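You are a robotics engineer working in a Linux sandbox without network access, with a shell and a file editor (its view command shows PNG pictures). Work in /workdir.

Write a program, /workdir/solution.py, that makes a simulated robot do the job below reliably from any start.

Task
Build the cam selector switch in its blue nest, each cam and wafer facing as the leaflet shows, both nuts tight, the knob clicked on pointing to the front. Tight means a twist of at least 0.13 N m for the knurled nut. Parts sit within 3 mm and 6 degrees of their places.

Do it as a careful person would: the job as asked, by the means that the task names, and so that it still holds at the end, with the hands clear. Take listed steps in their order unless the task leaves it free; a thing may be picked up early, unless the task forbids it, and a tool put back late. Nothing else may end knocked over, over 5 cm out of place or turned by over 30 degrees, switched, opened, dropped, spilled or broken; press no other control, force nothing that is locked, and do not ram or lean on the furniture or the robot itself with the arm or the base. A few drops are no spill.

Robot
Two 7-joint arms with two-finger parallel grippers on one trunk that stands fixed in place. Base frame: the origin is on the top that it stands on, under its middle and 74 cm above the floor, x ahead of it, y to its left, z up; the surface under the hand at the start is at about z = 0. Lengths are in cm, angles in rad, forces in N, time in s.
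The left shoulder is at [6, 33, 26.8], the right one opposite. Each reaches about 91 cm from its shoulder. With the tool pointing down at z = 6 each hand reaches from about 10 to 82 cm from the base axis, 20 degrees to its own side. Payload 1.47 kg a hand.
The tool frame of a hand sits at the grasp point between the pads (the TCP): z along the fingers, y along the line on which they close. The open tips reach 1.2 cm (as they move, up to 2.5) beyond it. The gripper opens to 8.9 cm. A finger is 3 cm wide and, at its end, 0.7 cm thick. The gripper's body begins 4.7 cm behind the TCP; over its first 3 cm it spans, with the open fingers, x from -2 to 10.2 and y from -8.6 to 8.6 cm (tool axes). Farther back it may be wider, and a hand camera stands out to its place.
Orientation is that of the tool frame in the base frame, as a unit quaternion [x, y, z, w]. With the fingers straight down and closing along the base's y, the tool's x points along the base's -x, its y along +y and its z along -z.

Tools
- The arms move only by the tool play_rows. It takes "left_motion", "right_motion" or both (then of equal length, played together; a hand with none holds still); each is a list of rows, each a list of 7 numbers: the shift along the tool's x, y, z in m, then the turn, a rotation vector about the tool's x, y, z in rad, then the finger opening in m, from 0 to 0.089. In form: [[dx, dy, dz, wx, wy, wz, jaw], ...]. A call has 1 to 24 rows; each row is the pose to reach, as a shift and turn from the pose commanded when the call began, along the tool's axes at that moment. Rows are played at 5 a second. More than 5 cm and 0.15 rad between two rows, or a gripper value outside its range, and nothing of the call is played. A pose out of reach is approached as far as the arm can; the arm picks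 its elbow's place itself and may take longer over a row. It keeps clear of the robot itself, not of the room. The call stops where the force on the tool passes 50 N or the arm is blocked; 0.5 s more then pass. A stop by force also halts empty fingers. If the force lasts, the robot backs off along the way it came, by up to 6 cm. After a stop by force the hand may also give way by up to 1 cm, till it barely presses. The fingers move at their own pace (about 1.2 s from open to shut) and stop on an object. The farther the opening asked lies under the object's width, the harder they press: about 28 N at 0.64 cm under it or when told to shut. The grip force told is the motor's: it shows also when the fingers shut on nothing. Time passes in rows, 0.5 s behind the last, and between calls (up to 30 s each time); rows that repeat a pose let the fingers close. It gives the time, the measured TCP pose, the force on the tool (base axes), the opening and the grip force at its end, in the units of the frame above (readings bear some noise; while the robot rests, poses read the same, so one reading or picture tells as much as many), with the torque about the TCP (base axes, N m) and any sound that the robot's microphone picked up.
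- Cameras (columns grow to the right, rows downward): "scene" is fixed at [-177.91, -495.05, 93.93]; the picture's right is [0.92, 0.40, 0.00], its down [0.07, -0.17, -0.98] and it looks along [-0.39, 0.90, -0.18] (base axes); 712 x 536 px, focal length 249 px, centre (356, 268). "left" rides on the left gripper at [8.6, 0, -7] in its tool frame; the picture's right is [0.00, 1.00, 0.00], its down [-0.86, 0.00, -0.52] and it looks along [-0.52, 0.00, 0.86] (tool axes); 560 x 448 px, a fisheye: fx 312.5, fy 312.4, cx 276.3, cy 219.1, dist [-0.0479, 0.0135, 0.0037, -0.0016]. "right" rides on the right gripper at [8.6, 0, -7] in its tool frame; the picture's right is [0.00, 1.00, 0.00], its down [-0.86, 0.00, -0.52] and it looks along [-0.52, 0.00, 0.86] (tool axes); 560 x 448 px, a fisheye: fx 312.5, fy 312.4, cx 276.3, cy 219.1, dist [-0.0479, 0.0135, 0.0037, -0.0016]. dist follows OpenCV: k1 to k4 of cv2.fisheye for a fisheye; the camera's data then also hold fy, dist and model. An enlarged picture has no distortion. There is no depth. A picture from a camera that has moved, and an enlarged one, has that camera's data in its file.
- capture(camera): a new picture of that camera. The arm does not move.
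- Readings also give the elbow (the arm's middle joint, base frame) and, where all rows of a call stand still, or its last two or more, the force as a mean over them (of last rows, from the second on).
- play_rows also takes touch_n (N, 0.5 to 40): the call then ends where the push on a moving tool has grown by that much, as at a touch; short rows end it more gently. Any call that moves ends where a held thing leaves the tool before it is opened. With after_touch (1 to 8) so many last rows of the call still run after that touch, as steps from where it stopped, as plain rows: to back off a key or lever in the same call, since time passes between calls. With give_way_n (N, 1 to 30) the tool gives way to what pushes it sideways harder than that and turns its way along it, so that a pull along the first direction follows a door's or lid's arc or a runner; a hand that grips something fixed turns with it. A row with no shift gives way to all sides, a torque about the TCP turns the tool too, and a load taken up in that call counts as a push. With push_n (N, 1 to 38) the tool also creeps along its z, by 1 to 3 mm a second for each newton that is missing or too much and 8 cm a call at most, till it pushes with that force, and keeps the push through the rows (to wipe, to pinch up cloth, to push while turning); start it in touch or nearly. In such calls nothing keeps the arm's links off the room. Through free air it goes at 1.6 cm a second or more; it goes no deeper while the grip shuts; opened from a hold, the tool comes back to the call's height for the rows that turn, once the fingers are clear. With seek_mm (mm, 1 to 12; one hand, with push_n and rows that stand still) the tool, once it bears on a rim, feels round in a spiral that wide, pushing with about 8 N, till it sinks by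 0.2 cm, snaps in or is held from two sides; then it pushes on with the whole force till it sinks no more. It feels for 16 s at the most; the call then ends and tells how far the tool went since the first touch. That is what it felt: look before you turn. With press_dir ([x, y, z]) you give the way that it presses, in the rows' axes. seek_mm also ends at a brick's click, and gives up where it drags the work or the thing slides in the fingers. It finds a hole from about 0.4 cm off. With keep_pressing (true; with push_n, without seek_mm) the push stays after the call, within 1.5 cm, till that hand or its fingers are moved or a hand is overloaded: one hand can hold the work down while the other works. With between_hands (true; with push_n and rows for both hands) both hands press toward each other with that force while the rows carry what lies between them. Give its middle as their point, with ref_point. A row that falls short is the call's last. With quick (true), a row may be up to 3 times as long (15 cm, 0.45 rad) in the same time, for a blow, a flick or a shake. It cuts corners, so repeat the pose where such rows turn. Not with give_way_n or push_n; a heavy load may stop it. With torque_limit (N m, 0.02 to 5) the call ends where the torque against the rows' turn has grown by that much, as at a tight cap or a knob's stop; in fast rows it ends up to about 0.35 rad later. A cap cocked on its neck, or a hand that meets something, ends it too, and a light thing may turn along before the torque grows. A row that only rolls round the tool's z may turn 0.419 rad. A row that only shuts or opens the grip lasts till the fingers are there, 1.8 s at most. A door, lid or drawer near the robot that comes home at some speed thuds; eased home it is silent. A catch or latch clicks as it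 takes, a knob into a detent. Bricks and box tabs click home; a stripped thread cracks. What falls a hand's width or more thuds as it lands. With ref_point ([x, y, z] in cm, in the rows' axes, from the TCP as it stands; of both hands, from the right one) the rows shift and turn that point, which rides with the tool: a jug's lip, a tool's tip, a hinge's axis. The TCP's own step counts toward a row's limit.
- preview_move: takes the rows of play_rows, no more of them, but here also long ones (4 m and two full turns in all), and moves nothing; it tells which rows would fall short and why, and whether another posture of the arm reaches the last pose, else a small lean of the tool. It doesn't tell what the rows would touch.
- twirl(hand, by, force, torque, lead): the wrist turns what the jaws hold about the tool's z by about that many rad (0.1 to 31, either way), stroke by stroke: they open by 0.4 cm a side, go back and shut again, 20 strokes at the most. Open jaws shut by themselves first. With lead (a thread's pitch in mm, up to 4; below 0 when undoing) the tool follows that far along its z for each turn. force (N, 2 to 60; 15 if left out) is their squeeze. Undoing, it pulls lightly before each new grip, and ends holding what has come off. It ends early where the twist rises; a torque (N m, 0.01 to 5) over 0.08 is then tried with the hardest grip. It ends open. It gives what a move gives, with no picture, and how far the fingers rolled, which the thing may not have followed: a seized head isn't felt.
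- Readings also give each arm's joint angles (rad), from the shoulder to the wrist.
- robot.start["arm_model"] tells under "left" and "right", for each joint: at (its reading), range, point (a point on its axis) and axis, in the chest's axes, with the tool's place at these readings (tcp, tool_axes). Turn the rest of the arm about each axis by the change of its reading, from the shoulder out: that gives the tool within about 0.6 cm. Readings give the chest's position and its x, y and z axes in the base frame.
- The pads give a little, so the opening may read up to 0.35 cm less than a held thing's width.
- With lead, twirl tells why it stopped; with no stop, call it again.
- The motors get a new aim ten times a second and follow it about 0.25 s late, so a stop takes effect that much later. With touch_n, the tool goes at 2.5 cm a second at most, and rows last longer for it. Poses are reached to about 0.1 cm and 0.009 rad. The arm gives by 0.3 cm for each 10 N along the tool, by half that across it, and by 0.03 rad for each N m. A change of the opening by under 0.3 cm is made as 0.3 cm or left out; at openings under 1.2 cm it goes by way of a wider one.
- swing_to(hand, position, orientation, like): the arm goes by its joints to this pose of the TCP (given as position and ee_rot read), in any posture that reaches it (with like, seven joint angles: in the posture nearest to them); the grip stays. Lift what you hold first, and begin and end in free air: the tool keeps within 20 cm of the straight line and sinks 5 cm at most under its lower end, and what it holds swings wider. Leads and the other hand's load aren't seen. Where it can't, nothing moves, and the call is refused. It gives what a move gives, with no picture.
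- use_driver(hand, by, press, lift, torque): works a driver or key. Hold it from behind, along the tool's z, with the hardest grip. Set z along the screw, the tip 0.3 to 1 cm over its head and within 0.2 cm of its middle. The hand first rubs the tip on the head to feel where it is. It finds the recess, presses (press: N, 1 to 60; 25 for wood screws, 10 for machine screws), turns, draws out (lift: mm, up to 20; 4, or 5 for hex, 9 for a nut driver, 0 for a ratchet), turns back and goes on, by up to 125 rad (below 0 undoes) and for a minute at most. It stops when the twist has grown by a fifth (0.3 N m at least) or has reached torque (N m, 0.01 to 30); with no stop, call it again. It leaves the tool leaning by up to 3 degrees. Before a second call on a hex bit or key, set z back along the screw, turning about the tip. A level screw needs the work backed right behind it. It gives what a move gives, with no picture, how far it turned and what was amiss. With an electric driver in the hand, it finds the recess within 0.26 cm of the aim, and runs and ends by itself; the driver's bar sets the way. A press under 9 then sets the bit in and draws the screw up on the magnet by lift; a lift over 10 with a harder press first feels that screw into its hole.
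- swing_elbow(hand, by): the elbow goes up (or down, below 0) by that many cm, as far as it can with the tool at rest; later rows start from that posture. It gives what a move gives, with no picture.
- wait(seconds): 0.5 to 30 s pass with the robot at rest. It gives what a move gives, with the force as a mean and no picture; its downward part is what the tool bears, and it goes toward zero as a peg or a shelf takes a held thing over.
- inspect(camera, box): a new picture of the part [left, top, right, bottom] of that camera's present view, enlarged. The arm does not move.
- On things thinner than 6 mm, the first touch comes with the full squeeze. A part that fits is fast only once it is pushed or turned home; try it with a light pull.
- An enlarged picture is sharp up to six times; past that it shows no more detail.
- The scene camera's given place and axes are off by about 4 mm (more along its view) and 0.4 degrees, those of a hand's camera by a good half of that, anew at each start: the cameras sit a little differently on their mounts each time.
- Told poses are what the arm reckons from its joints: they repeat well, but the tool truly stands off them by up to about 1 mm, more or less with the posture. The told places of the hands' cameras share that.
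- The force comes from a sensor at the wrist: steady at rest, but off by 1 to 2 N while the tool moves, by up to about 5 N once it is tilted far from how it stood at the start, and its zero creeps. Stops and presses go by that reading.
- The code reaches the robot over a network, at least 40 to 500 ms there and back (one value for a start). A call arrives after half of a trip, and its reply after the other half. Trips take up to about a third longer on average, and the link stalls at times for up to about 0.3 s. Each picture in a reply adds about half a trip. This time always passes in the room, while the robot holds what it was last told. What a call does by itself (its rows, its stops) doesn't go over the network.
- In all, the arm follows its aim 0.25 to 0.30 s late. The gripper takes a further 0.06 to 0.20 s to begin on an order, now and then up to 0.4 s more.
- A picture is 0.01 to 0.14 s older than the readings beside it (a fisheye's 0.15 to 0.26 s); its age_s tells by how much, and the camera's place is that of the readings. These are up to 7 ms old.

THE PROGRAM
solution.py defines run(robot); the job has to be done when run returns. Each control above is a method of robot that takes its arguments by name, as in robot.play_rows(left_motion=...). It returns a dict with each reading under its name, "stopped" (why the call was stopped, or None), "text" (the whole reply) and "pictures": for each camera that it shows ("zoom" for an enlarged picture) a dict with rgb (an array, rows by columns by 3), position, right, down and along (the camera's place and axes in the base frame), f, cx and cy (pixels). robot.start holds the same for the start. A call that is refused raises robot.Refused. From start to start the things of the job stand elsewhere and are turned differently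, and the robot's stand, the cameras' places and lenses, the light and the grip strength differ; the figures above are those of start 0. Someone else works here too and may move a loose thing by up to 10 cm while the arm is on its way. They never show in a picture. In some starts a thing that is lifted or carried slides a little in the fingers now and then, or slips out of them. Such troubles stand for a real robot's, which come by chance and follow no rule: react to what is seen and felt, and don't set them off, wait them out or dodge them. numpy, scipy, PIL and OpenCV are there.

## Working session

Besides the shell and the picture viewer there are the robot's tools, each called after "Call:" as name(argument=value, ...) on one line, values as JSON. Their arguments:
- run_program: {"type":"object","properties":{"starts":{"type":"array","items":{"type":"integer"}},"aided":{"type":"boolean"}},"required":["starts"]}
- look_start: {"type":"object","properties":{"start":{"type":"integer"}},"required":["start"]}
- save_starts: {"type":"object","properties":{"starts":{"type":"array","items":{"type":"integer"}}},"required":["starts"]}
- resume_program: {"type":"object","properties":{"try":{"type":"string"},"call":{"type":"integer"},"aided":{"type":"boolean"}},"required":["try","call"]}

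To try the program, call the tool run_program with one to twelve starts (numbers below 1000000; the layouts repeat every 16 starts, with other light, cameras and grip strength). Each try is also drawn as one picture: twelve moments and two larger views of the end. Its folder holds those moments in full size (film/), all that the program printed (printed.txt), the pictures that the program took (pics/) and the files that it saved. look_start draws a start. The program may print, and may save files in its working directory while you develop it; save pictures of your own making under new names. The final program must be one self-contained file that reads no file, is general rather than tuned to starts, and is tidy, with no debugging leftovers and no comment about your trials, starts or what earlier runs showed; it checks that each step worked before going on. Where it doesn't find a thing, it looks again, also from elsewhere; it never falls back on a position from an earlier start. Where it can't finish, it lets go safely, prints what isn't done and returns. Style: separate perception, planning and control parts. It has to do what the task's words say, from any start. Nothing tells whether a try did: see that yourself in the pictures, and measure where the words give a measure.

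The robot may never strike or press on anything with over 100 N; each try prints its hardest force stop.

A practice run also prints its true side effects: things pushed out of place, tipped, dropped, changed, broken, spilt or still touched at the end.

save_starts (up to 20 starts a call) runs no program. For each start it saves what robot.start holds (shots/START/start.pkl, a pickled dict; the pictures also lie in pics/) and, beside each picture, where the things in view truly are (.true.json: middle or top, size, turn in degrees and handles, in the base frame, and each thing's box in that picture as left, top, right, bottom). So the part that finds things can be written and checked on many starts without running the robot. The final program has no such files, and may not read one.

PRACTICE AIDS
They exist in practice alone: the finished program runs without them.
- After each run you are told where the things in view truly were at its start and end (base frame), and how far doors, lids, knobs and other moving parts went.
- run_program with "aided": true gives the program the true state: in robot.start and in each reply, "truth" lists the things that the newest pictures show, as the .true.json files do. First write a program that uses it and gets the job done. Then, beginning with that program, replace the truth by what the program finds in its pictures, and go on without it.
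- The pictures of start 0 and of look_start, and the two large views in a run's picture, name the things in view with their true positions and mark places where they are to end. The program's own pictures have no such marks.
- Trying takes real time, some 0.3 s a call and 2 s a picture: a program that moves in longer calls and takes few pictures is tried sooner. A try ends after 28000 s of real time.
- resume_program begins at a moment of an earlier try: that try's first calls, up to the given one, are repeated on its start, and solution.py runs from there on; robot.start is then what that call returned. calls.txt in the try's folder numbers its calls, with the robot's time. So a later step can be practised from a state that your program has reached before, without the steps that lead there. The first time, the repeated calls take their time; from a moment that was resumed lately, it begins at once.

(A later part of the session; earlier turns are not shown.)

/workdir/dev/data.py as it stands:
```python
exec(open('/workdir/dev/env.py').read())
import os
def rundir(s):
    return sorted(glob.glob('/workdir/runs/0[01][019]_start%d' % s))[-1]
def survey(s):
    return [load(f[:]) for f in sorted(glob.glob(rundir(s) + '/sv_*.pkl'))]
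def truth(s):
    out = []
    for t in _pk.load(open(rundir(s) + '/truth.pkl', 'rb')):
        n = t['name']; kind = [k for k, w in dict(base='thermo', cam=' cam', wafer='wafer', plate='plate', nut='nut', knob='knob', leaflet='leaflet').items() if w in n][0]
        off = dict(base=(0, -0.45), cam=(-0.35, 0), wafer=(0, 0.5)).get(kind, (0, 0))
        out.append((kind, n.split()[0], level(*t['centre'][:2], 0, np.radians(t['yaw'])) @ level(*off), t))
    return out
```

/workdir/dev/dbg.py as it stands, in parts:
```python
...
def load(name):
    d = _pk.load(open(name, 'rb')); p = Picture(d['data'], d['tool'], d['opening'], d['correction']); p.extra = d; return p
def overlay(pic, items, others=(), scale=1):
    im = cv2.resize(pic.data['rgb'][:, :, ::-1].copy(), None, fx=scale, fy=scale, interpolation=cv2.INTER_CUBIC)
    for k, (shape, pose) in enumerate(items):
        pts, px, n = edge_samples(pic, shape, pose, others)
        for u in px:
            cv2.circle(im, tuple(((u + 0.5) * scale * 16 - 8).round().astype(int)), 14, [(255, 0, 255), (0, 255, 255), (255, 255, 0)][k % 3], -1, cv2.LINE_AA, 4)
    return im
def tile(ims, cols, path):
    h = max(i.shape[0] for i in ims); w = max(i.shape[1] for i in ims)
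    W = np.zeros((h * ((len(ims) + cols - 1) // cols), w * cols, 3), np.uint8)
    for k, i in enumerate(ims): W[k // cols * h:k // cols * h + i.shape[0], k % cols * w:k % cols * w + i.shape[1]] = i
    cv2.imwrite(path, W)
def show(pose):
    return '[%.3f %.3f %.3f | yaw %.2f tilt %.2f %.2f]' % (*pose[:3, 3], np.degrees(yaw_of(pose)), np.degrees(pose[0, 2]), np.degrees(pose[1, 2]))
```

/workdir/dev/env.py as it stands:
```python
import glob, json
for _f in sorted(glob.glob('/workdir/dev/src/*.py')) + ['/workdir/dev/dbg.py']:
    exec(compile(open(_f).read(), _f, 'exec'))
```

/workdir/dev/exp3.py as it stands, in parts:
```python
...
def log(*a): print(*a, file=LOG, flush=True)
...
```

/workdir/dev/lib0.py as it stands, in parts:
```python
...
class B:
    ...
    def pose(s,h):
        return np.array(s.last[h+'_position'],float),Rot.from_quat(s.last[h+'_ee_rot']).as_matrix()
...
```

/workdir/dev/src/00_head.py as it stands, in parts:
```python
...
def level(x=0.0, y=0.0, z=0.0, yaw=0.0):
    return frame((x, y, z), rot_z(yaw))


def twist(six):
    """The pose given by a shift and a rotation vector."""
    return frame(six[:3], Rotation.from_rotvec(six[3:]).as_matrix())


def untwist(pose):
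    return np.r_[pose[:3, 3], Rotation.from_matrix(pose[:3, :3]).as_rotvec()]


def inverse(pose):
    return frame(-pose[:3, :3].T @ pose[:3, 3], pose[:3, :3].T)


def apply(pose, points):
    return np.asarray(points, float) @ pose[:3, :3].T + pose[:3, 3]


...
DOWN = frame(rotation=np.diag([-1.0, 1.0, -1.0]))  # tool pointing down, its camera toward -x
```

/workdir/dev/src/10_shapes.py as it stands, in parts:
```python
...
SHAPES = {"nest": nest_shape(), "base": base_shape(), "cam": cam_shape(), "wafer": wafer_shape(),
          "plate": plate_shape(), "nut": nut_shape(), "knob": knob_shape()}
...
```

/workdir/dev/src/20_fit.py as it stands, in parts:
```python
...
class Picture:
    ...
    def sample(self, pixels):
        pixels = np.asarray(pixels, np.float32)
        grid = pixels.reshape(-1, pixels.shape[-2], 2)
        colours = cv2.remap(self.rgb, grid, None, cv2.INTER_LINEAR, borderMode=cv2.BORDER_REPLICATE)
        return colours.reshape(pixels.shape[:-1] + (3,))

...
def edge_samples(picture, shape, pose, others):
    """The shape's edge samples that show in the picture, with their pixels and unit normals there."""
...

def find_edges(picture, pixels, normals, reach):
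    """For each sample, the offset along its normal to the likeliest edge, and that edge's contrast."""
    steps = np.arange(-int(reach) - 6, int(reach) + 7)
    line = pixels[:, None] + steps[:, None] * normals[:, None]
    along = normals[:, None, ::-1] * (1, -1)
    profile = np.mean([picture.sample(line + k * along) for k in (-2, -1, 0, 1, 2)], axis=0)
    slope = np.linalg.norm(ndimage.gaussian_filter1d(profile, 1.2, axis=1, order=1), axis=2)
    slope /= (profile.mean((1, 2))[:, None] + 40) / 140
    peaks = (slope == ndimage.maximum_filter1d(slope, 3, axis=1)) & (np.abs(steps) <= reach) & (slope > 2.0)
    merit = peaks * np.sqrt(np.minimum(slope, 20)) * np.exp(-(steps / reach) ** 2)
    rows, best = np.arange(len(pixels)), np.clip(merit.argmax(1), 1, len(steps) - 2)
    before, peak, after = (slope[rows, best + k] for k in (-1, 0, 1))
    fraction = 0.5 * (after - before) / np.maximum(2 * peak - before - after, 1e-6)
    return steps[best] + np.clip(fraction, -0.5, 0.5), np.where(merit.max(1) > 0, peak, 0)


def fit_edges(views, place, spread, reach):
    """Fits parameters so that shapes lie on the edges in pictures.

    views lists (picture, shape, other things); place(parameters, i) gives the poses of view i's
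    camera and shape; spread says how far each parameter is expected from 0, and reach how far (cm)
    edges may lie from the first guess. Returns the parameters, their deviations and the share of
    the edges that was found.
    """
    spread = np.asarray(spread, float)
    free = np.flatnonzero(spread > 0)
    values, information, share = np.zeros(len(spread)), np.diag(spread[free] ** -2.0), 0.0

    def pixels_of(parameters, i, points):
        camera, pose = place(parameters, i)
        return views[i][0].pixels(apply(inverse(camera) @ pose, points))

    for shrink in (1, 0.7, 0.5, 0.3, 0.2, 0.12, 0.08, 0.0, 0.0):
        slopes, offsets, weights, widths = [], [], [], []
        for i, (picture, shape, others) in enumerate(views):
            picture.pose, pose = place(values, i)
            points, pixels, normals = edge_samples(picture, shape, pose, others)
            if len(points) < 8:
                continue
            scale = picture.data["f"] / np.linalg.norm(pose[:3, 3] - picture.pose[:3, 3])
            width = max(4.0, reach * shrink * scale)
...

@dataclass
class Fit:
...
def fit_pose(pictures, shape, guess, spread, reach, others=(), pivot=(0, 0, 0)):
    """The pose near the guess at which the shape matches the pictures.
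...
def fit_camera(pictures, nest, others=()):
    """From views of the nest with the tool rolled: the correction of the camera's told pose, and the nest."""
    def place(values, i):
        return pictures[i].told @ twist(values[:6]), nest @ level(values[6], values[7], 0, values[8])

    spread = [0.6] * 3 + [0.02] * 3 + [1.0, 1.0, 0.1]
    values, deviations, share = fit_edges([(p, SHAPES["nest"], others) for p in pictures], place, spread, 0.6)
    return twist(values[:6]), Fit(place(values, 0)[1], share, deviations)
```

View /tmp/a.png

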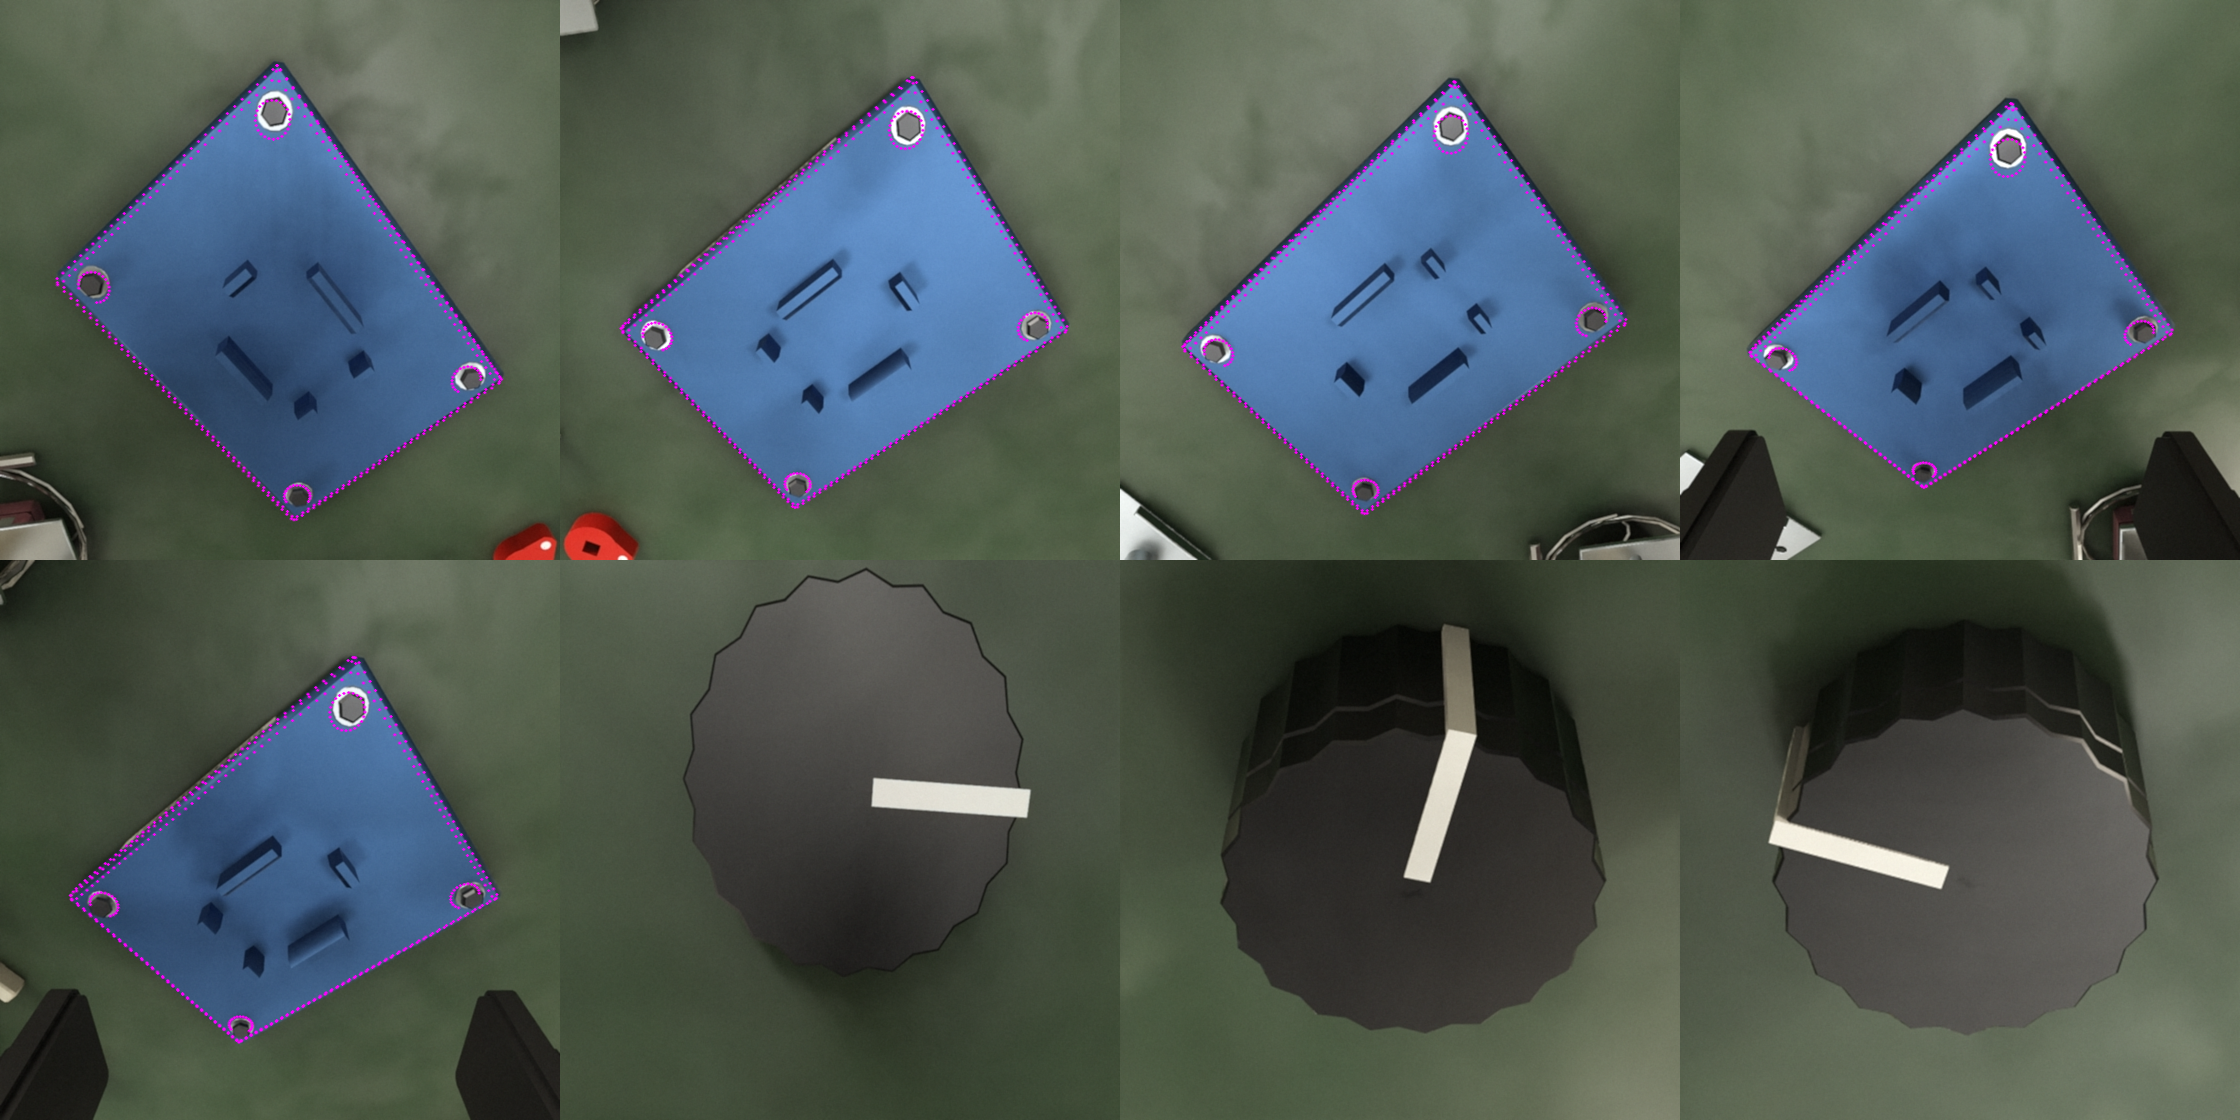

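```bash
cd /workdir; python3 - <<'E'
s=open('dev/src/20_fit.py').read()
i=s.index("def find_edges"); j=s.index("@dataclass")
s=s[:i]+'''def find_edges(picture, pixels, normals, reach):
    """For each sample, the offsets along its normal to the four clearest edges, and their weights."""
    steps = np.arange(-int(reach) - 6, int(reach) + 7)
    line = pixels[:, None] + steps[:, None] * normals[:, None]
    along = normals[:, None, ::-1] * (1, -1)
    profile = np.mean([picture.sample(line + k * along) for k in (-2, -1, 0, 1, 2)], axis=0)
    slope = np.linalg.norm(ndimage.gaussian_filter1d(profile, 1.2, axis=1, order=1), axis=2)
    slope /= (ndimage.uniform_filter1d(profile.mean(2), 9, axis=1) + 40) / 140
    peaks = slope * ((slope == ndimage.maximum_filter1d(slope, 3, axis=1)) & (np.abs(steps) <= reach))
    best = np.clip(np.argsort(-peaks, axis=1)[:, :4], 1, len(steps) - 2)
    before, peak, after = (np.take_along_axis(slope, best + k, 1) for k in (-1, 0, 1))
    fraction = 0.5 * (after - before) / np.maximum(2 * peak - before - after, 1e-6)
    weights = np.clip((np.take_along_axis(peaks, best, 1) - 1.8) / 10, 0, 1) ** 0.7
    return steps[best] + np.clip(fraction, -0.5, 0.5), weights


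class EdgeProblem:
    """How the shapes' edges move in the pictures with the parameters, and the edges that lie near them."""

    def __init__(self, views, place, values, spread, reach):
        self.free = np.flatnonzero(spread > 0)
        self.values, self.prior = values[self.free], np.diag(spread[self.free] ** -2.0)
        parts = [(np.zeros((0, len(self.free))), np.zeros((0, 4)), np.zeros((0, 4)), np.zeros(0))]
        for i, (picture, shape, others) in enumerate(views):
            picture.pose, pose = place(values, i)
            points, pixels, normals = edge_samples(picture, shape, pose, others)
            if len(points) < 8:
                continue
            nudged = [place(values + 1e-4 * np.eye(len(values))[k], i) for k in self.free]
            moved = np.array([picture.pixels(apply(inverse(camera) @ thing, points)) for camera, thing in nudged])
            scale = picture.data["f"] / np.linalg.norm(apply(pose, points.mean(0)) - picture.pose[:3, 3])
            parts.append((((moved - pixels) * normals).sum(2).T / 1e-4,
                          *find_edges(picture, pixels, normals, max(5.0, reach * scale)), np.full(len(points), scale)))
        self.slopes, self.offsets, self.weights, self.scales = map(np.concatenate, zip(*parts))

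    def pulls(self, steps, blur):
        """How strongly each edge draws its sample, after each of these steps of the parameters."""
        width = np.maximum(1.2, blur * self.scales)
        misfit = (self.offsets - (steps @ self.slopes.T)[..., None]) / width[:, None]
        return self.weights / (1 + misfit ** 2 / 4) ** 3, width

    def descend(self, steps, blurs):
        """Improves each step while the edges' pull narrows; returns the best one and its information."""
        for blur in blurs:
            pulls, width = self.pulls(steps, blur)
            pulls /= (pulls.sum(2, keepdims=True) + 0.15) * (2 * width[:, None]) ** 2
            information = (pulls.sum(2)[:, None] * self.slopes.T) @ self.slopes + self.prior
            drive = (pulls * self.offsets).sum(2) @ self.slopes - self.prior @ self.values
            steps = np.linalg.solve(information, drive[..., None])[..., 0]
        ends = self.values + steps
        merit = np.log(self.pulls(steps, blurs[-1])[0].max(2) + 0.15).sum(1) / 2 - ((ends @ self.prior) * ends).sum(1)
        return steps[merit.argmax()], information[merit.argmax()]

    def scatter(self, distance, count):
        """No step, and random ones that move the edges by about that many cm."""
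        moves = self.slopes / self.scales[:, None]
        covariance = np.linalg.inv(moves.T @ moves * len(self.free) / len(moves) / distance ** 2 + self.prior)
        steps = np.random.default_rng(0).normal(size=(count, len(self.free))) @ np.linalg.cholesky(covariance).T
        return np.vstack([np.zeros(len(self.free)), steps, -steps])

    def share(self, step):
        near = np.abs(self.offsets - (self.slopes @ step)[:, None]) < np.maximum(2.0, 0.04 * self.scales)[:, None]
        return np.mean((near & (self.weights > 0)).any(1))


def fit_edges(views, place, spread, reach):
    """Fits parameters so that shapes lie on the edges in pictures.

    views lists (picture, shape, other things); place(parameters, i) gives the poses of view i's
    camera and shape; spread says how far each parameter is expected from 0, and reach how far (cm)
    edges may lie from the first guess. Returns the parameters, their deviations and the share of
    the edges that was found.
    """
    spread = np.asarray(spread, float)
    values, deviations = np.zeros(len(spread)), np.zeros(len(spread))
    for span, starts in ((reach, 12), (min(reach, 0.35), 12), (min(reach, 0.3), 8), (0.08, 0)):
        problem = EdgeProblem(views, place, values, spread, span)
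        if len(problem.slopes) < 20:
            return values, spread, 0.0
        blurs = np.geomspace(span / 3.5, max(0.015, span / 20), 8)
        step, information = problem.descend(problem.scatter(span / 2.5, starts), blurs)
        values[problem.free] += step
    for i, view in enumerate(views):
        view[0].pose = place(values, i)[0]
    deviations[problem.free] = np.sqrt(np.diag(np.linalg.inv(information)))
    return values, deviations, problem.share(step)


'''+s[j:]
s=s.replace("spread = [0.6] * 3 + [0.02] * 3 + [1.0, 1.0, 0.1]","spread = [0.35] * 3 + [0.01] * 3 + [1.0, 1.0, 0.1]")
s=s.replace('place, spread, 0.6)','place, spread, 0.8)')
open('dev/src/20_fit.py','w').write(s)
E
cat > /tmp/t.py <<'E'
exec(open('/workdir/dev/data.py').read())
import time
rng=np.random.default_rng(1)
C={}
for d in sorted(glob.glob('runs/01[012]_start*')):
  for h in ('left','right'):
    pics=[load(f) for f in sorted(glob.glob(d+'/cal_%s*'%h))]
    if not pics: continue
    nest=pics[0].extra['guess']; R=[];t=time.time()
    for k in range(3):
        c,f=fit_camera(pics,nest@level(*rng.normal(size=2)*0.2,0,rng.normal()*0.01)); R.append(np.r_[untwist(c),f.pose[:2,3],f.share])
    R=np.array(R); C[d,h]=c
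    if d.startswith('runs/012') or np.ptp(R[:,:3],axis=0).max()>0.02 or R[:,-1].min()<0.93: print(d[5:],h,R[0],'ptp %.3f'%np.ptp(R[:,:3],axis=0).max(),'%.2f'%R[:,-1].min(),'t %.2f'%((time.time()-t)/3))
for d in sorted(glob.glob('runs/012_start*')):
  for kind in ('cam','wafer','plate','nut','knob','base'):
    pics=[load(f) for f in sorted(glob.glob(d+'/part_%s_*'%kind))]
    if len(pics)<3: continue
    G=pics[0].extra['guess']; h='left' if G[1,3]>0 else 'right'
    for p in pics: p.pose=p.told@C[d,h]
    ys=0 if kind=='nut' else 0.1
    f=fit_pose(pics,SHAPES[kind],G,[.5,.5,0.1,0,0,ys],0.5); E=[];t=time.time()
    for p in pics:
      for k in range(3):
        g=fit_pose([p],SHAPES[kind],f.pose@level(*rng.normal(size=2)*0.2,0,rng.normal()*ys*0.7),[.5,.5,0.05,0,0,ys*1.5],0.7)
        e=untwist(inverse(f.pose)@g.pose); E.append([np.linalg.norm(e[:2]),abs(e[2]),abs(np.degrees(e[5])),g.share])
    E=np.array(E); print(d[9:],kind,'z %.2f sh %.2f'%(f.pose[2,3],f.share),'med',np.median(E,0),'max',E[:,:3].max(0),'%.2f'%E[:,3].min(),'t %.2f'%((time.time()-t)/12))
E
python3 /tmp/t.py; cp /tmp/t.py dev/test_fit.py
```

```text
010_start3 right [ -0.072   0.036  -0.007  -0.002  -0.001   0.003  30.482 -13.001   0.925] ptp 0.000 0.92 t 0.22
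010_start4 right [ -0.035   0.055   0.075   0.002  -0.001  -0.001  30.509 -18.      0.832] ptp 0.002 0.83 t 0.21
011_start10 left [ 0.156 -0.223 -0.178 -0.004 -0.005 -0.004 30.507 16.974  0.901] ptp 0.001 0.90 t 0.20
012_start16 left [-0.295  0.136  0.172  0.003  0.008  0.01  30.489 -2.997  0.821] ptp 0.312 0.82 t 0.20
012_start16 right [ 0.006  0.103  0.637  0.001 -0.004 -0.002 30.478 -3.033  0.905] ptp 0.001 0.90 t 0.21
012_start27 left [  0.181   0.095   0.037  -0.006   0.     -0.002  30.513 -13.033   0.921] ptp 0.001 0.92 t 0.20
012_start27 right [ -0.237   0.214  -0.402   0.001   0.001   0.001  30.531 -13.023   0.943] ptp 0.003 0.94 t 0.21
012_start28 left [-0.184 -0.203  0.004  0.002 -0.004 -0.001 30.514 -3.047  0.947] ptp 0.001 0.95 t 0.21
012_start28 right [ 0.33  -0.046  0.473  0.006 -0.001 -0.002 30.448 -3.086  0.876] ptp 0.002 0.88 t 0.21
012_start29 left [ 0.014 -0.044 -0.135  0.005 -0.002 -0.001 30.48  -3.007  0.913] ptp 0.001 0.91 t 0.21
012_start29 right [ 0.076  0.148 -0.304  0.001 -0.001 -0.    30.498 -3.     0.929] ptp 0.001 0.93 t 0.23
012_start30 left [ 0.237 -0.031  0.351  0.001  0.002 -0.001 25.564 -8.05   0.944] ptp 0.002 0.94 t 0.21
012_start30 right [ 0.02   0.003  0.087 -0.002  0.002 -0.    25.491 -8.015  0.945] ptp 0.001 0.94 t 0.22
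start16 cam z -0.02 sh 1.00 med [0.013 0.008 0.224 1.   ] max [0.021 0.022 0.383] 1.00 t 0.03
start16 wafer z -0.06 sh 0.60 med [0.126 0.012 0.2   0.984] max [0.464 0.06  0.263] 0.59 t 0.05
start16 plate z 0.01 sh 0.71 med [0.106 0.043 0.153 0.939] max [0.208 0.082 0.314] 0.92 t 0.04
start16 knob z -0.04 sh 0.92 med [0.033 0.03  0.318 0.97 ] max [0.065 0.055 0.821] 0.94 t 0.03
start16 base z 0.05 sh 0.92 med [0.022 0.028 0.055 0.956] max [0.069 0.051 0.124] 0.94 t 0.06
start27 cam z 0.01 sh 0.94 med [0.026 0.021 0.137 1.   ] max [0.039 0.037 0.364] 1.00 t 0.03
start27 wafer z -0.03 sh 0.99 med [0.009 0.006 0.025 0.991] max [0.016 0.015 0.1  ] 0.98 t 0.05
start27 nut z -0.04 sh 1.00 med [0.03  0.051 0.    1.   ] max [0.059 0.066 0.   ] 0.99 t 0.02
start27 knob z -0.02 sh 0.93 med [0.026 0.012 0.207 0.948] max [0.032 0.04  0.525] 0.91 t 0.03
start27 base z 0.04 sh 0.92 med [0.012 0.043 0.032 0.957] max [0.045 0.088 0.154] 0.93 t 0.07
start28 cam z 0.07 sh 0.88 med [0.062 0.059 0.332 1.   ] max [0.104 0.091 0.389] 1.00 t 0.03
start28 wafer z -0.01 sh 0.95 med [0.019 0.015 0.052 0.99 ] max [0.027 0.034 0.083] 0.95 t 0.05
start28 knob z 0.06 sh 0.93 med [0.046 0.026 0.469 0.973] max [0.058 0.067 0.716] 0.95 t 0.03
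start28 base z 0.12 sh 0.79 med [0.05  0.077 0.065 0.918] max [0.682 0.121 0.994] 0.44 t 0.07
start29 cam z 0.02 sh 1.00 med [0.01  0.005 0.149 1.   ] max [0.017 0.011 0.445] 1.00 t 0.03
start29 plate z 0.11 sh 0.92 med [0.023 0.039 0.038 0.933] max [0.073 0.043 0.067] 0.93 t 0.04
start29 knob z 0.01 sh 0.95 med [0.02  0.023 0.178 0.966] max [0.035 0.04  0.686] 0.94 t 0.03
start29 base z 0.04 sh 0.94 med [0.013 0.027 0.015 0.943] max [0.036 0.079 0.095] 0.94 t 0.07
start30 cam z 0.02 sh 1.00 med [0.022 0.015 0.137 1.   ] max [0.033 0.04  0.582] 1.00 t 0.03
start30 wafer z 0.02 sh 0.24 med [0.686 0.005 0.431 0.107] max [ 1.208  0.012 12.655] 0.06 t 0.05
start30 plate z 0.09 sh 0.89 med [0.031 0.017 0.012 0.94 ] max [0.046 0.032 0.043] 0.87 t 0.04
start30 nut z -0.01 sh 1.00 med [0.035 0.043 0.    1.   ] max [0.057 0.072 0.   ] 1.00 t 0.02
start30 knob z 0.02 sh 0.95 med [0.025 0.027 0.439 0.973] max [0.041 0.035 0.759] 0.96 t 0.03
start30 base z 0.05 sh 0.87 med [0.03  0.05  0.031 0.96 ] max [0.06  0.123 0.124] 0.94 t 0.07
```

```bash
cd /workdir; python3 - <<'E'
s=open('dev/src/20_fit.py').read()
s=s.replace('''    for span, starts in ((reach, 12), (min(reach, 0.35), 12), (min(reach, 0.3), 8), (0.08, 0)):''',
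'''    near = min(reach, 0.4)
    for span, blur, starts in ((reach, reach / 4, 12), (near, 0.05, 20), (near, 0.035, 20), (0.08, 0.025, 0)):''')
s=s.replace("blurs = np.geomspace(span / 3.5, max(0.015, span / 20), 8)","blurs = np.geomspace(blur, max(0.015, blur / 5), 10)")
open('dev/src/20_fit.py','w').write(s)
E
python3 dev/test_fit.py | grep -v "^start2[79]"
```

```text
010_start3 right [ -0.074   0.035  -0.007  -0.003  -0.001   0.003  30.482 -13.001   0.925] ptp 0.001 0.92 t 0.32
010_start4 right [ -0.035   0.055   0.075   0.002  -0.001  -0.001  30.509 -18.      0.832] ptp 0.001 0.83 t 0.31
011_start10 left [ 0.163 -0.23  -0.181 -0.004 -0.005 -0.005 30.505 16.974  0.899] ptp 0.003 0.90 t 0.33
012_start16 left [-0.04   0.328  0.23   0.011 -0.001  0.003 30.489 -2.997  0.83 ] ptp 0.001 0.83 t 0.31
012_start16 right [ 0.007  0.104  0.637  0.001 -0.004 -0.002 30.478 -3.033  0.905] ptp 0.001 0.90 t 0.33
012_start27 left [  0.181   0.096   0.037  -0.006   0.     -0.002  30.512 -13.033   0.922] ptp 0.001 0.92 t 0.31
012_start27 right [ -0.238   0.213  -0.402   0.001   0.001   0.001  30.531 -13.023   0.943] ptp 0.003 0.94 t 0.32
012_start28 left [-0.183 -0.202  0.004  0.002 -0.004 -0.002 30.514 -3.047  0.946] ptp 0.002 0.95 t 0.31
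012_start28 right [ 0.33  -0.047  0.473  0.006 -0.001 -0.002 30.448 -3.086  0.876] ptp 0.001 0.87 t 0.31
012_start29 left [ 0.014 -0.045 -0.135  0.005 -0.002 -0.001 30.48  -3.007  0.911] ptp 0.001 0.91 t 0.30
012_start29 right [ 0.076  0.147 -0.304  0.001 -0.001 -0.    30.498 -3.     0.93 ] ptp 0.001 0.93 t 0.32
012_start30 left [ 0.236 -0.032  0.351  0.001  0.002 -0.001 25.565 -8.05   0.944] ptp 0.003 0.94 t 0.31
012_start30 right [ 0.021  0.006  0.089 -0.002  0.002 -0.    25.49  -8.015  0.947] ptp 0.001 0.95 t 0.33
start16 cam z -0.02 sh 1.00 med [0.014 0.008 0.223 1.   ] max [0.022 0.022 0.382] 1.00 t 0.04
start16 wafer z 0.10 sh 0.59 med [0.122 0.142 0.095 0.983] max [0.188 0.178 0.238] 0.97 t 0.07
start16 plate z 0.19 sh 0.75 med [0.119 0.12  0.112 0.943] max [0.124 0.142 0.206] 0.92 t 0.06
start16 knob z -0.04 sh 0.92 med [0.033 0.03  0.321 0.966] max [0.063 0.053 0.823] 0.94 t 0.04
start16 base z 0.05 sh 0.92 med [0.022 0.028 0.05  0.956] max [0.069 0.051 0.126] 0.94 t 0.10
start28 cam z 0.07 sh 0.89 med [0.062 0.058 0.33  1.   ] max [0.104 0.091 0.392] 1.00 t 0.04
start28 wafer z -0.01 sh 0.95 med [0.019 0.014 0.053 0.99 ] max [0.027 0.034 0.084] 0.95 t 0.07
start28 knob z 0.06 sh 0.94 med [0.045 0.026 0.474 0.972] max [0.058 0.067 0.704] 0.94 t 0.04
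start28 base z 0.12 sh 0.80 med [0.049 0.074 0.06  0.919] max [0.676 0.12  0.634] 0.44 t 0.10
start30 cam z 0.02 sh 0.99 med [0.022 0.013 0.122 1.   ] max [0.032 0.043 0.562] 1.00 t 0.04
start30 wafer z 0.02 sh 0.24 med [0.677 0.005 0.415 0.107] max [ 1.239  0.014 15.892] 0.07 t 0.07
start30 plate z 0.09 sh 0.89 med [0.031 0.017 0.007 0.937] max [0.048 0.033 0.043] 0.87 t 0.06
start30 nut z -0.00 sh 1.00 med [0.034 0.043 0.    1.   ] max [0.055 0.069 0.   ] 1.00 t 0.03
start30 knob z 0.02 sh 0.95 med [0.026 0.025 0.482 0.974] max [0.039 0.029 0.715] 0.97 t 0.04
start30 base z 0.05 sh 0.87 med [0.03  0.05  0.032 0.96 ] max [0.059 0.121 0.128] 0.94 t 0.09
```

```bash
cd /workdir; cat > /tmp/t.py <<'E'
exec(open('/workdir/dev/data.py').read())
for d,h in (('012_start16','left'),('012_start28','right'),('012_start27','left')):
    pics=[load(f) for f in sorted(glob.glob('runs/%s/cal_%s*'%(d,h)))]
    c,f=fit_camera(pics,pics[0].extra['guess']); print(d,untwist(c),show(f.pose),f.share)
    if d[-2:]=='16': ims=[overlay(p,[(SHAPES['nest'],f.pose)]) for p in pics]
    for p in pics:
        v,dev,sh=fit_edges([(p,SHAPES['nest'],())],lambda v,i:(p.told@twist(v),f.pose),[.5]*3+[.02]*3,0.6)
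        print('  ',v,'%.2f'%sh,p.data['age_s'],show(p.tool@DOWN))
tile(ims,3,'/tmp/a.png')
E
python3 /tmp/t.py; sed -n 28,48p runs/012_start16/calls.txt | paste -s
```

```text
012_start16 [-0.041  0.328  0.23   0.011 -0.001  0.003] [30.489 -2.997 0.000 | yaw -89.82 tilt 0.00 0.00] 0.8332554880896778
   [ 0.005 -0.032  0.136 -0.004 -0.002  0.001] 0.92 0.211 [30.510 -3.100 18.010 | yaw 124.36 tilt -0.04 -0.03]
   [-0.326  0.008  0.203 -0.001  0.009  0.007] 0.97 0.199 [30.520 -3.120 17.990 | yaw -144.28 tilt 0.01 -0.06]
   [ 0.057 -0.206  0.101 -0.012 -0.004  0.001] 0.90 0.212 [30.500 -3.160 17.990 | yaw 32.63 tilt 0.05 0.08]
   [-0.115 -0.04   0.106 -0.     0.002  0.006] 0.93 0.209 [30.470 -3.070 9.010 | yaw 32.70 tilt -0.04 0.05]
   [-0.115  0.309  0.231  0.009  0.004  0.006] 0.98 0.215 [30.500 -3.110 8.960 | yaw -144.38 tilt -0.04 -0.15]
012_start28 [ 0.331 -0.046  0.473  0.006 -0.001 -0.001] [30.448 -3.086 0.000 | yaw -90.14 tilt 0.00 0.00] 0.8758589097572148
   [ 0.276 -0.099  0.43   0.003  0.002 -0.   ] 0.94 0.172 [30.490 -2.740 18.020 | yaw -128.97 tilt 0.15 0.05]
   [ 0.134 -0.449  0.383 -0.011  0.005  0.003] 0.95 0.175 [30.480 -2.720 18.000 | yaw -37.35 tilt 0.06 -0.14]
   [ 0.219 -0.181  0.431  0.001  0.003  0.001] 0.98 0.162 [30.480 -2.760 17.960 | yaw 139.64 tilt 0.20 0.02]
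   [ 0.354  0.022  0.482  0.008 -0.003 -0.003] 0.97 0.192 [30.480 -2.780 8.990 | yaw 139.60 tilt 0.16 0.05]
   [ 0.198 -0.201  0.405  0.002  0.004  0.   ] 0.96 0.179 [30.500 -2.760 8.950 | yaw -37.35 tilt 0.08 -0.11]
012_start27 [ 0.181  0.096  0.037 -0.006  0.    -0.002] [30.512 -13.033 0.000 | yaw -89.95 tilt 0.00 0.00] 0.922248243559719
   [ 0.181 -0.055  0.019 -0.012  0.    -0.002] 0.90 0.197 [30.510 -13.100 18.000 | yaw 118.10 tilt -0.08 0.08]
   [ 0.171  0.086  0.06  -0.007  0.001 -0.003] 0.91 0.187 [30.490 -13.100 18.010 | yaw -150.40 tilt 0.03 0.08]
   [ 0.176 -0.187  0.01  -0.017  0.    -0.002] 0.93 0.2 [30.520 -13.120 17.990 | yaw 26.44 tilt -0.09 0.27]
   [ 0.094  0.148  0.033 -0.004  0.005  0.001] 0.94 0.212 [30.500 -13.130 8.980 | yaw 26.44 tilt -0.10 0.28]
   [ 0.192  0.231  0.023  0.002 -0.    -0.001] 0.97 0.198 [30.480 -13.140 8.990 | yaw -150.45 tilt 0.00 0.02]
28 46.0 s swing_to	29 51.0 s swing_to	30 52.0 s play_rows	31 52.9 s play_rows	32 53.0 s inspect	33 55.7 s swing_to	34 56.5 s play_rows	35 56.6 s inspect	36 61.0 s swing_to	37 61.9 s play_rows	38 62.0 s inspect	39 63.3 s play_rows	40 64.1 s play_rows	41 64.2 s inspect	42 68.7 s swing_to	43 69.5 s play_rows	44 69.6 s inspect	45 71.3 s play_rows	46 72.8 s swing_to	47 74.8 s play_rows	48 74.9 s inspect
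```

View /tmp/a.png

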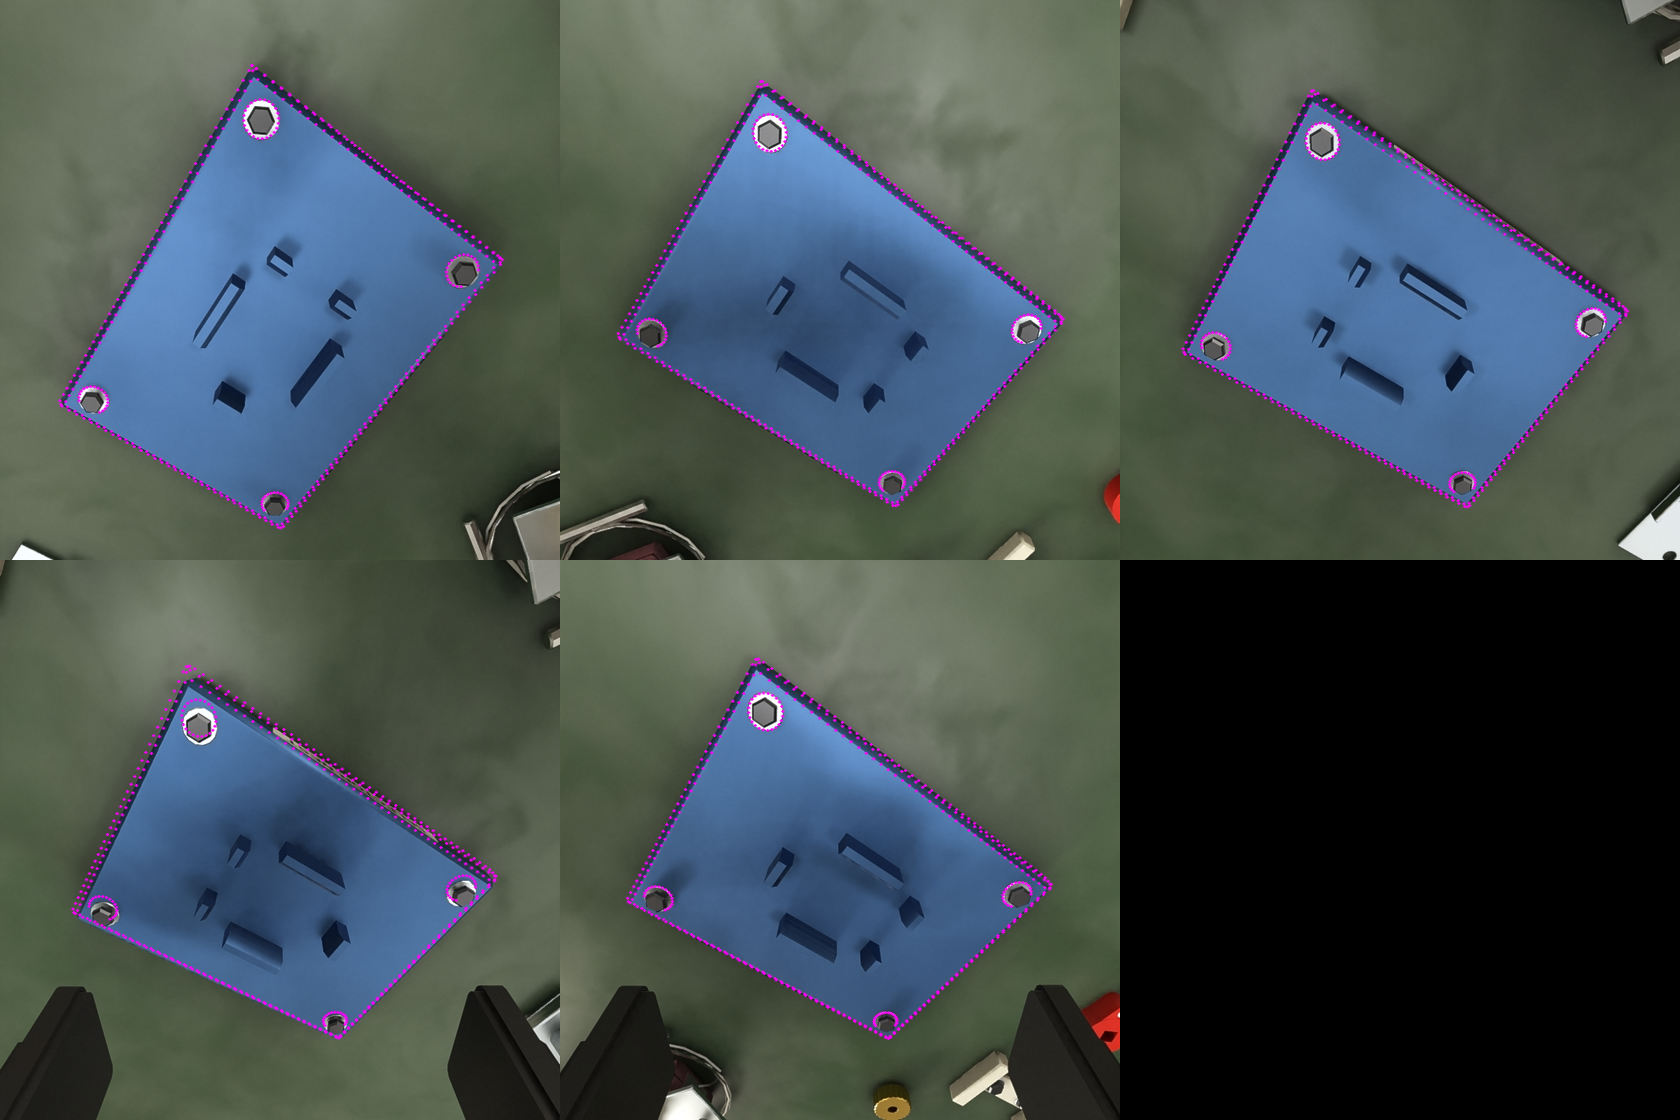

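```bash
cd /workdir; python3 - <<'E'
s=open('dev/src/20_fit.py').read()
s=s.replace("nest @ level(values[6], values[7], 0, values[8])","nest @ twist(values[6:])")
s=s.replace("spread = [0.35] * 3 + [0.01] * 3 + [1.0, 1.0, 0.1]","spread = [0.35] * 3 + [0.008] * 3 + [1.0, 1.0, 0, 0.008, 0.008, 0.1]")
open('dev/src/20_fit.py','w').write(s)
s=open('dev/test_fit.py').read()
s=s.replace("f.pose[:2,3],f.share]","f.pose[:2,3],np.degrees(f.pose[:2,2]),f.share]").replace("[.5,.5,0.1,0,0,ys]","[.5,.5,0.1,.008,.008,ys]")
s=s.replace("if d.startswith('runs/012') or","if 1 or")
open('dev/test_fit.py','w').write(s)
E
python3 dev/test_fit.py | grep -v "^start2[79]"
```

```text
010_start1 right [ -0.074   0.107   0.304  -0.008  -0.001   0.003  30.497 -13.029   0.261   0.053   0.94 ] ptp 0.000 0.94 t 0.33
010_start3 right [ -0.081   0.037  -0.005  -0.002  -0.001   0.002  30.481 -13.      0.151  -0.063   0.928] ptp 0.001 0.93 t 0.32
010_start4 right [ -0.033   0.05    0.081   0.002  -0.001  -0.001  30.506 -18.001   0.281   0.092   0.833] ptp 0.001 0.83 t 0.30
010_start5 right [-0.049  0.037  0.027  0.002 -0.004 -0.001 30.459 -3.056  0.208  0.082  0.938] ptp 0.002 0.94 t 0.30
010_start6 right [-0.4   -0.08  -0.206 -0.    -0.001  0.002 25.475 -7.955 -0.011 -0.111  0.958] ptp 0.001 0.96 t 0.32
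010_start7 right [  0.045  -0.22    0.3    -0.006   0.001   0.001  30.418 -18.003   0.058   0.002   0.942] ptp 0.000 0.94 t 0.30
010_start8 right [ -0.049   0.088   0.025   0.002  -0.001   0.002  25.459 -18.059   0.284   0.06    0.926] ptp 0.002 0.93 t 0.31
011_start10 left [ 0.165 -0.226 -0.179 -0.004 -0.005 -0.004 30.506 16.974 -0.082  0.128  0.905] ptp 0.002 0.91 t 0.32
011_start11 right [  0.275  -0.294   0.007  -0.004  -0.002   0.001  30.522 -12.948   0.246  -0.064   0.94 ] ptp 0.002 0.94 t 0.35
011_start12 right [-0.334 -0.033 -0.067 -0.001 -0.001  0.    30.422 -3.093  0.281  0.184  0.949] ptp 0.001 0.95 t 0.32
011_start13 right [-0.03  -0.075 -0.234  0.006  0.001  0.002 30.479 -3.024  0.138 -0.015  0.934] ptp 0.002 0.93 t 0.34
011_start14 right [-0.018  0.017 -0.294  0.001  0.003  0.001 25.477 -8.003  0.207  0.067  0.943] ptp 0.001 0.94 t 0.34
011_start15 right [-0.076 -0.005 -0.615 -0.     0.002  0.002 30.408 -3.005  0.174  0.075  0.956] ptp 0.001 0.95 t 0.33
011_start9 right [ 0.096  0.083  0.183  0.001  0.     0.    30.528 -2.971  0.087 -0.01   0.953] ptp 0.001 0.95 t 0.33
012_start16 left [-0.045  0.332  0.238  0.011 -0.     0.002 30.492 -2.996 -0.115 -0.315  0.847] ptp 0.001 0.85 t 0.32
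012_start16 right [ 0.006  0.106  0.639  0.001 -0.004 -0.002 30.475 -3.033  0.26  -0.049  0.913] ptp 0.000 0.91 t 0.33
012_start27 left [  0.184   0.096   0.04   -0.006   0.     -0.001  30.511 -13.033   0.088   0.215   0.924] ptp 0.001 0.92 t 0.30
012_start27 right [ -0.24    0.214  -0.403   0.001   0.001   0.001  30.529 -13.023   0.211   0.056   0.944] ptp 0.002 0.94 t 0.32
012_start28 left [-0.187 -0.201  0.006  0.002 -0.004 -0.002 30.514 -3.047 -0.042  0.103  0.947] ptp 0.002 0.95 t 0.30
012_start28 right [ 0.328 -0.048  0.475  0.006 -0.001 -0.001 30.45  -3.085 -0.127  0.038  0.876] ptp 0.002 0.88 t 0.32
012_start29 left [ 0.015 -0.048 -0.134  0.005 -0.002 -0.001 30.477 -3.007  0.203  0.115  0.928] ptp 0.002 0.93 t 0.31
012_start29 right [ 0.08   0.15  -0.301  0.001 -0.001 -0.    30.495 -2.999  0.305 -0.015  0.928] ptp 0.001 0.93 t 0.33
012_start30 left [ 0.242 -0.031  0.351  0.001  0.001 -0.    25.564 -8.05   0.009  0.005  0.945] ptp 0.001 0.94 t 0.31
012_start30 right [ 0.025  0.005  0.087 -0.002  0.002  0.    25.489 -8.014  0.165 -0.01   0.945] ptp 0.001 0.94 t 0.33
start16 cam z -0.02 sh 1.00 med [0.013 0.008 0.175 1.   ] max [0.02  0.019 0.305] 1.00 t 0.04
start16 wafer z 0.07 sh 0.63 med [0.132 0.112 0.047 0.96 ] max [0.197 0.162 0.267] 0.89 t 0.07
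start16 plate z 0.17 sh 0.78 med [0.117 0.097 0.212 0.942] max [0.152 0.163 0.371] 0.92 t 0.06
start16 knob z -0.04 sh 0.93 med [0.037 0.026 0.408 0.966] max [0.052 0.057 0.846] 0.94 t 0.04
start16 base z 0.05 sh 0.93 med [0.022 0.029 0.061 0.955] max [0.072 0.05  0.109] 0.94 t 0.09
start28 cam z 0.07 sh 0.89 med [0.055 0.056 0.146 1.   ] max [0.108 0.082 0.206] 1.00 t 0.04
start28 wafer z -0.01 sh 0.96 med [0.018 0.015 0.051 0.99 ] max [0.027 0.034 0.082] 0.94 t 0.07
start28 knob z 0.06 sh 0.93 med [0.043 0.027 0.384 0.972] max [0.057 0.063 0.806] 0.94 t 0.04
start28 base z 0.11 sh 0.83 med [0.05  0.051 0.069 0.915] max [0.686 0.126 1.048] 0.45 t 0.10
start30 cam z 0.02 sh 1.00 med [0.02  0.013 0.161 1.   ] max [0.032 0.033 0.371] 1.00 t 0.04
start30 wafer z 0.02 sh 0.24 med [0.685 0.005 0.334 0.112] max [ 1.237  0.014 13.29 ] 0.06 t 0.07
start30 plate z 0.09 sh 0.89 med [0.026 0.014 0.026 0.94 ] max [0.043 0.025 0.102] 0.87 t 0.06
start30 nut z -0.00 sh 1.00 med [0.033 0.038 0.    1.   ] max [0.049 0.063 0.   ] 0.99 t 0.03
start30 knob z 0.02 sh 0.96 med [0.026 0.033 0.152 0.975] max [0.039 0.042 0.292] 0.96 t 0.04
start30 base z 0.05 sh 0.90 med [0.034 0.052 0.04  0.948] max [0.055 0.112 0.105] 0.93 t 0.10
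```

```bash
cd /workdir; cat > /tmp/t.py <<'E'
exec(open('/workdir/dev/data.py').read())
d='runs/012_start16'
for kind in ('wafer','plate'):
    pics=[load(f) for f in sorted(glob.glob(d+'/part_%s_*'%kind))]
    f=fit_pose(pics,SHAPES[kind],pics[0].extra['guess'],[.5,.5,0,0,0,.1],0.5)
    v,dev,sh=fit_edges([(p,SHAPES[kind],()) for p in pics],lambda v,i:(pics[i].told@twist(v[:6]),f.pose@twist(v[6:])),[.35]*3+[.008]*3+[1,1,0.05,.005,.005,.1],0.5)
    print(kind,v,sh)
pics=[load(f) for f in sorted(glob.glob(d+'/cal_left*'))]
for sub in ([0,1,2],[0,1,2,3],[0,1,2,4],[3,4]):
    c,f=fit_camera([pics[i] for i in sub],pics[0].extra['guess']); print(sub,untwist(c),show(f.pose),f.share)
c=twist(v[:6])
for p in pics:
    p.pose=p.told@c
    g=fit_pose([p],SHAPES['nest'],f.pose,[.5,.5,.3,.01,.01,.05],0.5); print(show(g.pose),g.share)
E
python3 /tmp/t.py
```

```text
wafer [-0.065  0.024  0.176 -0.003 -0.     0.011  0.028  0.16  -0.011 -0.001  0.    -0.008] 0.9228619340413639
plate [-0.097  0.096  0.208  0.004  0.003  0.003  0.038  0.078  0.002  0.    -0.004  0.   ] 0.9490366687383468
[0, 1, 2] [-0.099 -0.008  0.133 -0.003  0.002  0.003] [30.473 -3.005 0.000 | yaw -89.78 tilt 0.57 0.06] 0.9251170046801872
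[0, 1, 2, 3] [-0.162 -0.248  0.138 -0.012  0.004  0.005] [30.483 -3.004 0.000 | yaw -89.86 tilt 0.15 0.05] 0.9018118059614261
[0, 1, 2, 4] [-0.04   0.381  0.18   0.012  0.     0.001] [30.473 -3.003 0.000 | yaw -89.68 tilt 0.54 0.15] 0.9240654205607477
[3, 4] [-0.135  0.129  0.168  0.004  0.004  0.003] [30.571 -2.921 0.000 | yaw -89.62 tilt 0.23 0.13] 0.9603267211201867
[30.500 -3.051 -0.062 | yaw -89.81 tilt -0.05 0.38] 0.9097387173396675
[30.542 -2.999 -0.014 | yaw -89.84 tilt 0.16 -0.36] 0.974477958236659
[30.401 -3.017 -0.076 | yaw -89.73 tilt 0.87 0.13] 0.9
[30.556 -2.920 -0.055 | yaw -89.64 tilt 0.18 0.19] 0.9322429906542056
[30.585 -2.921 -0.056 | yaw -89.69 tilt 0.34 0.07] 0.9836829836829837
```

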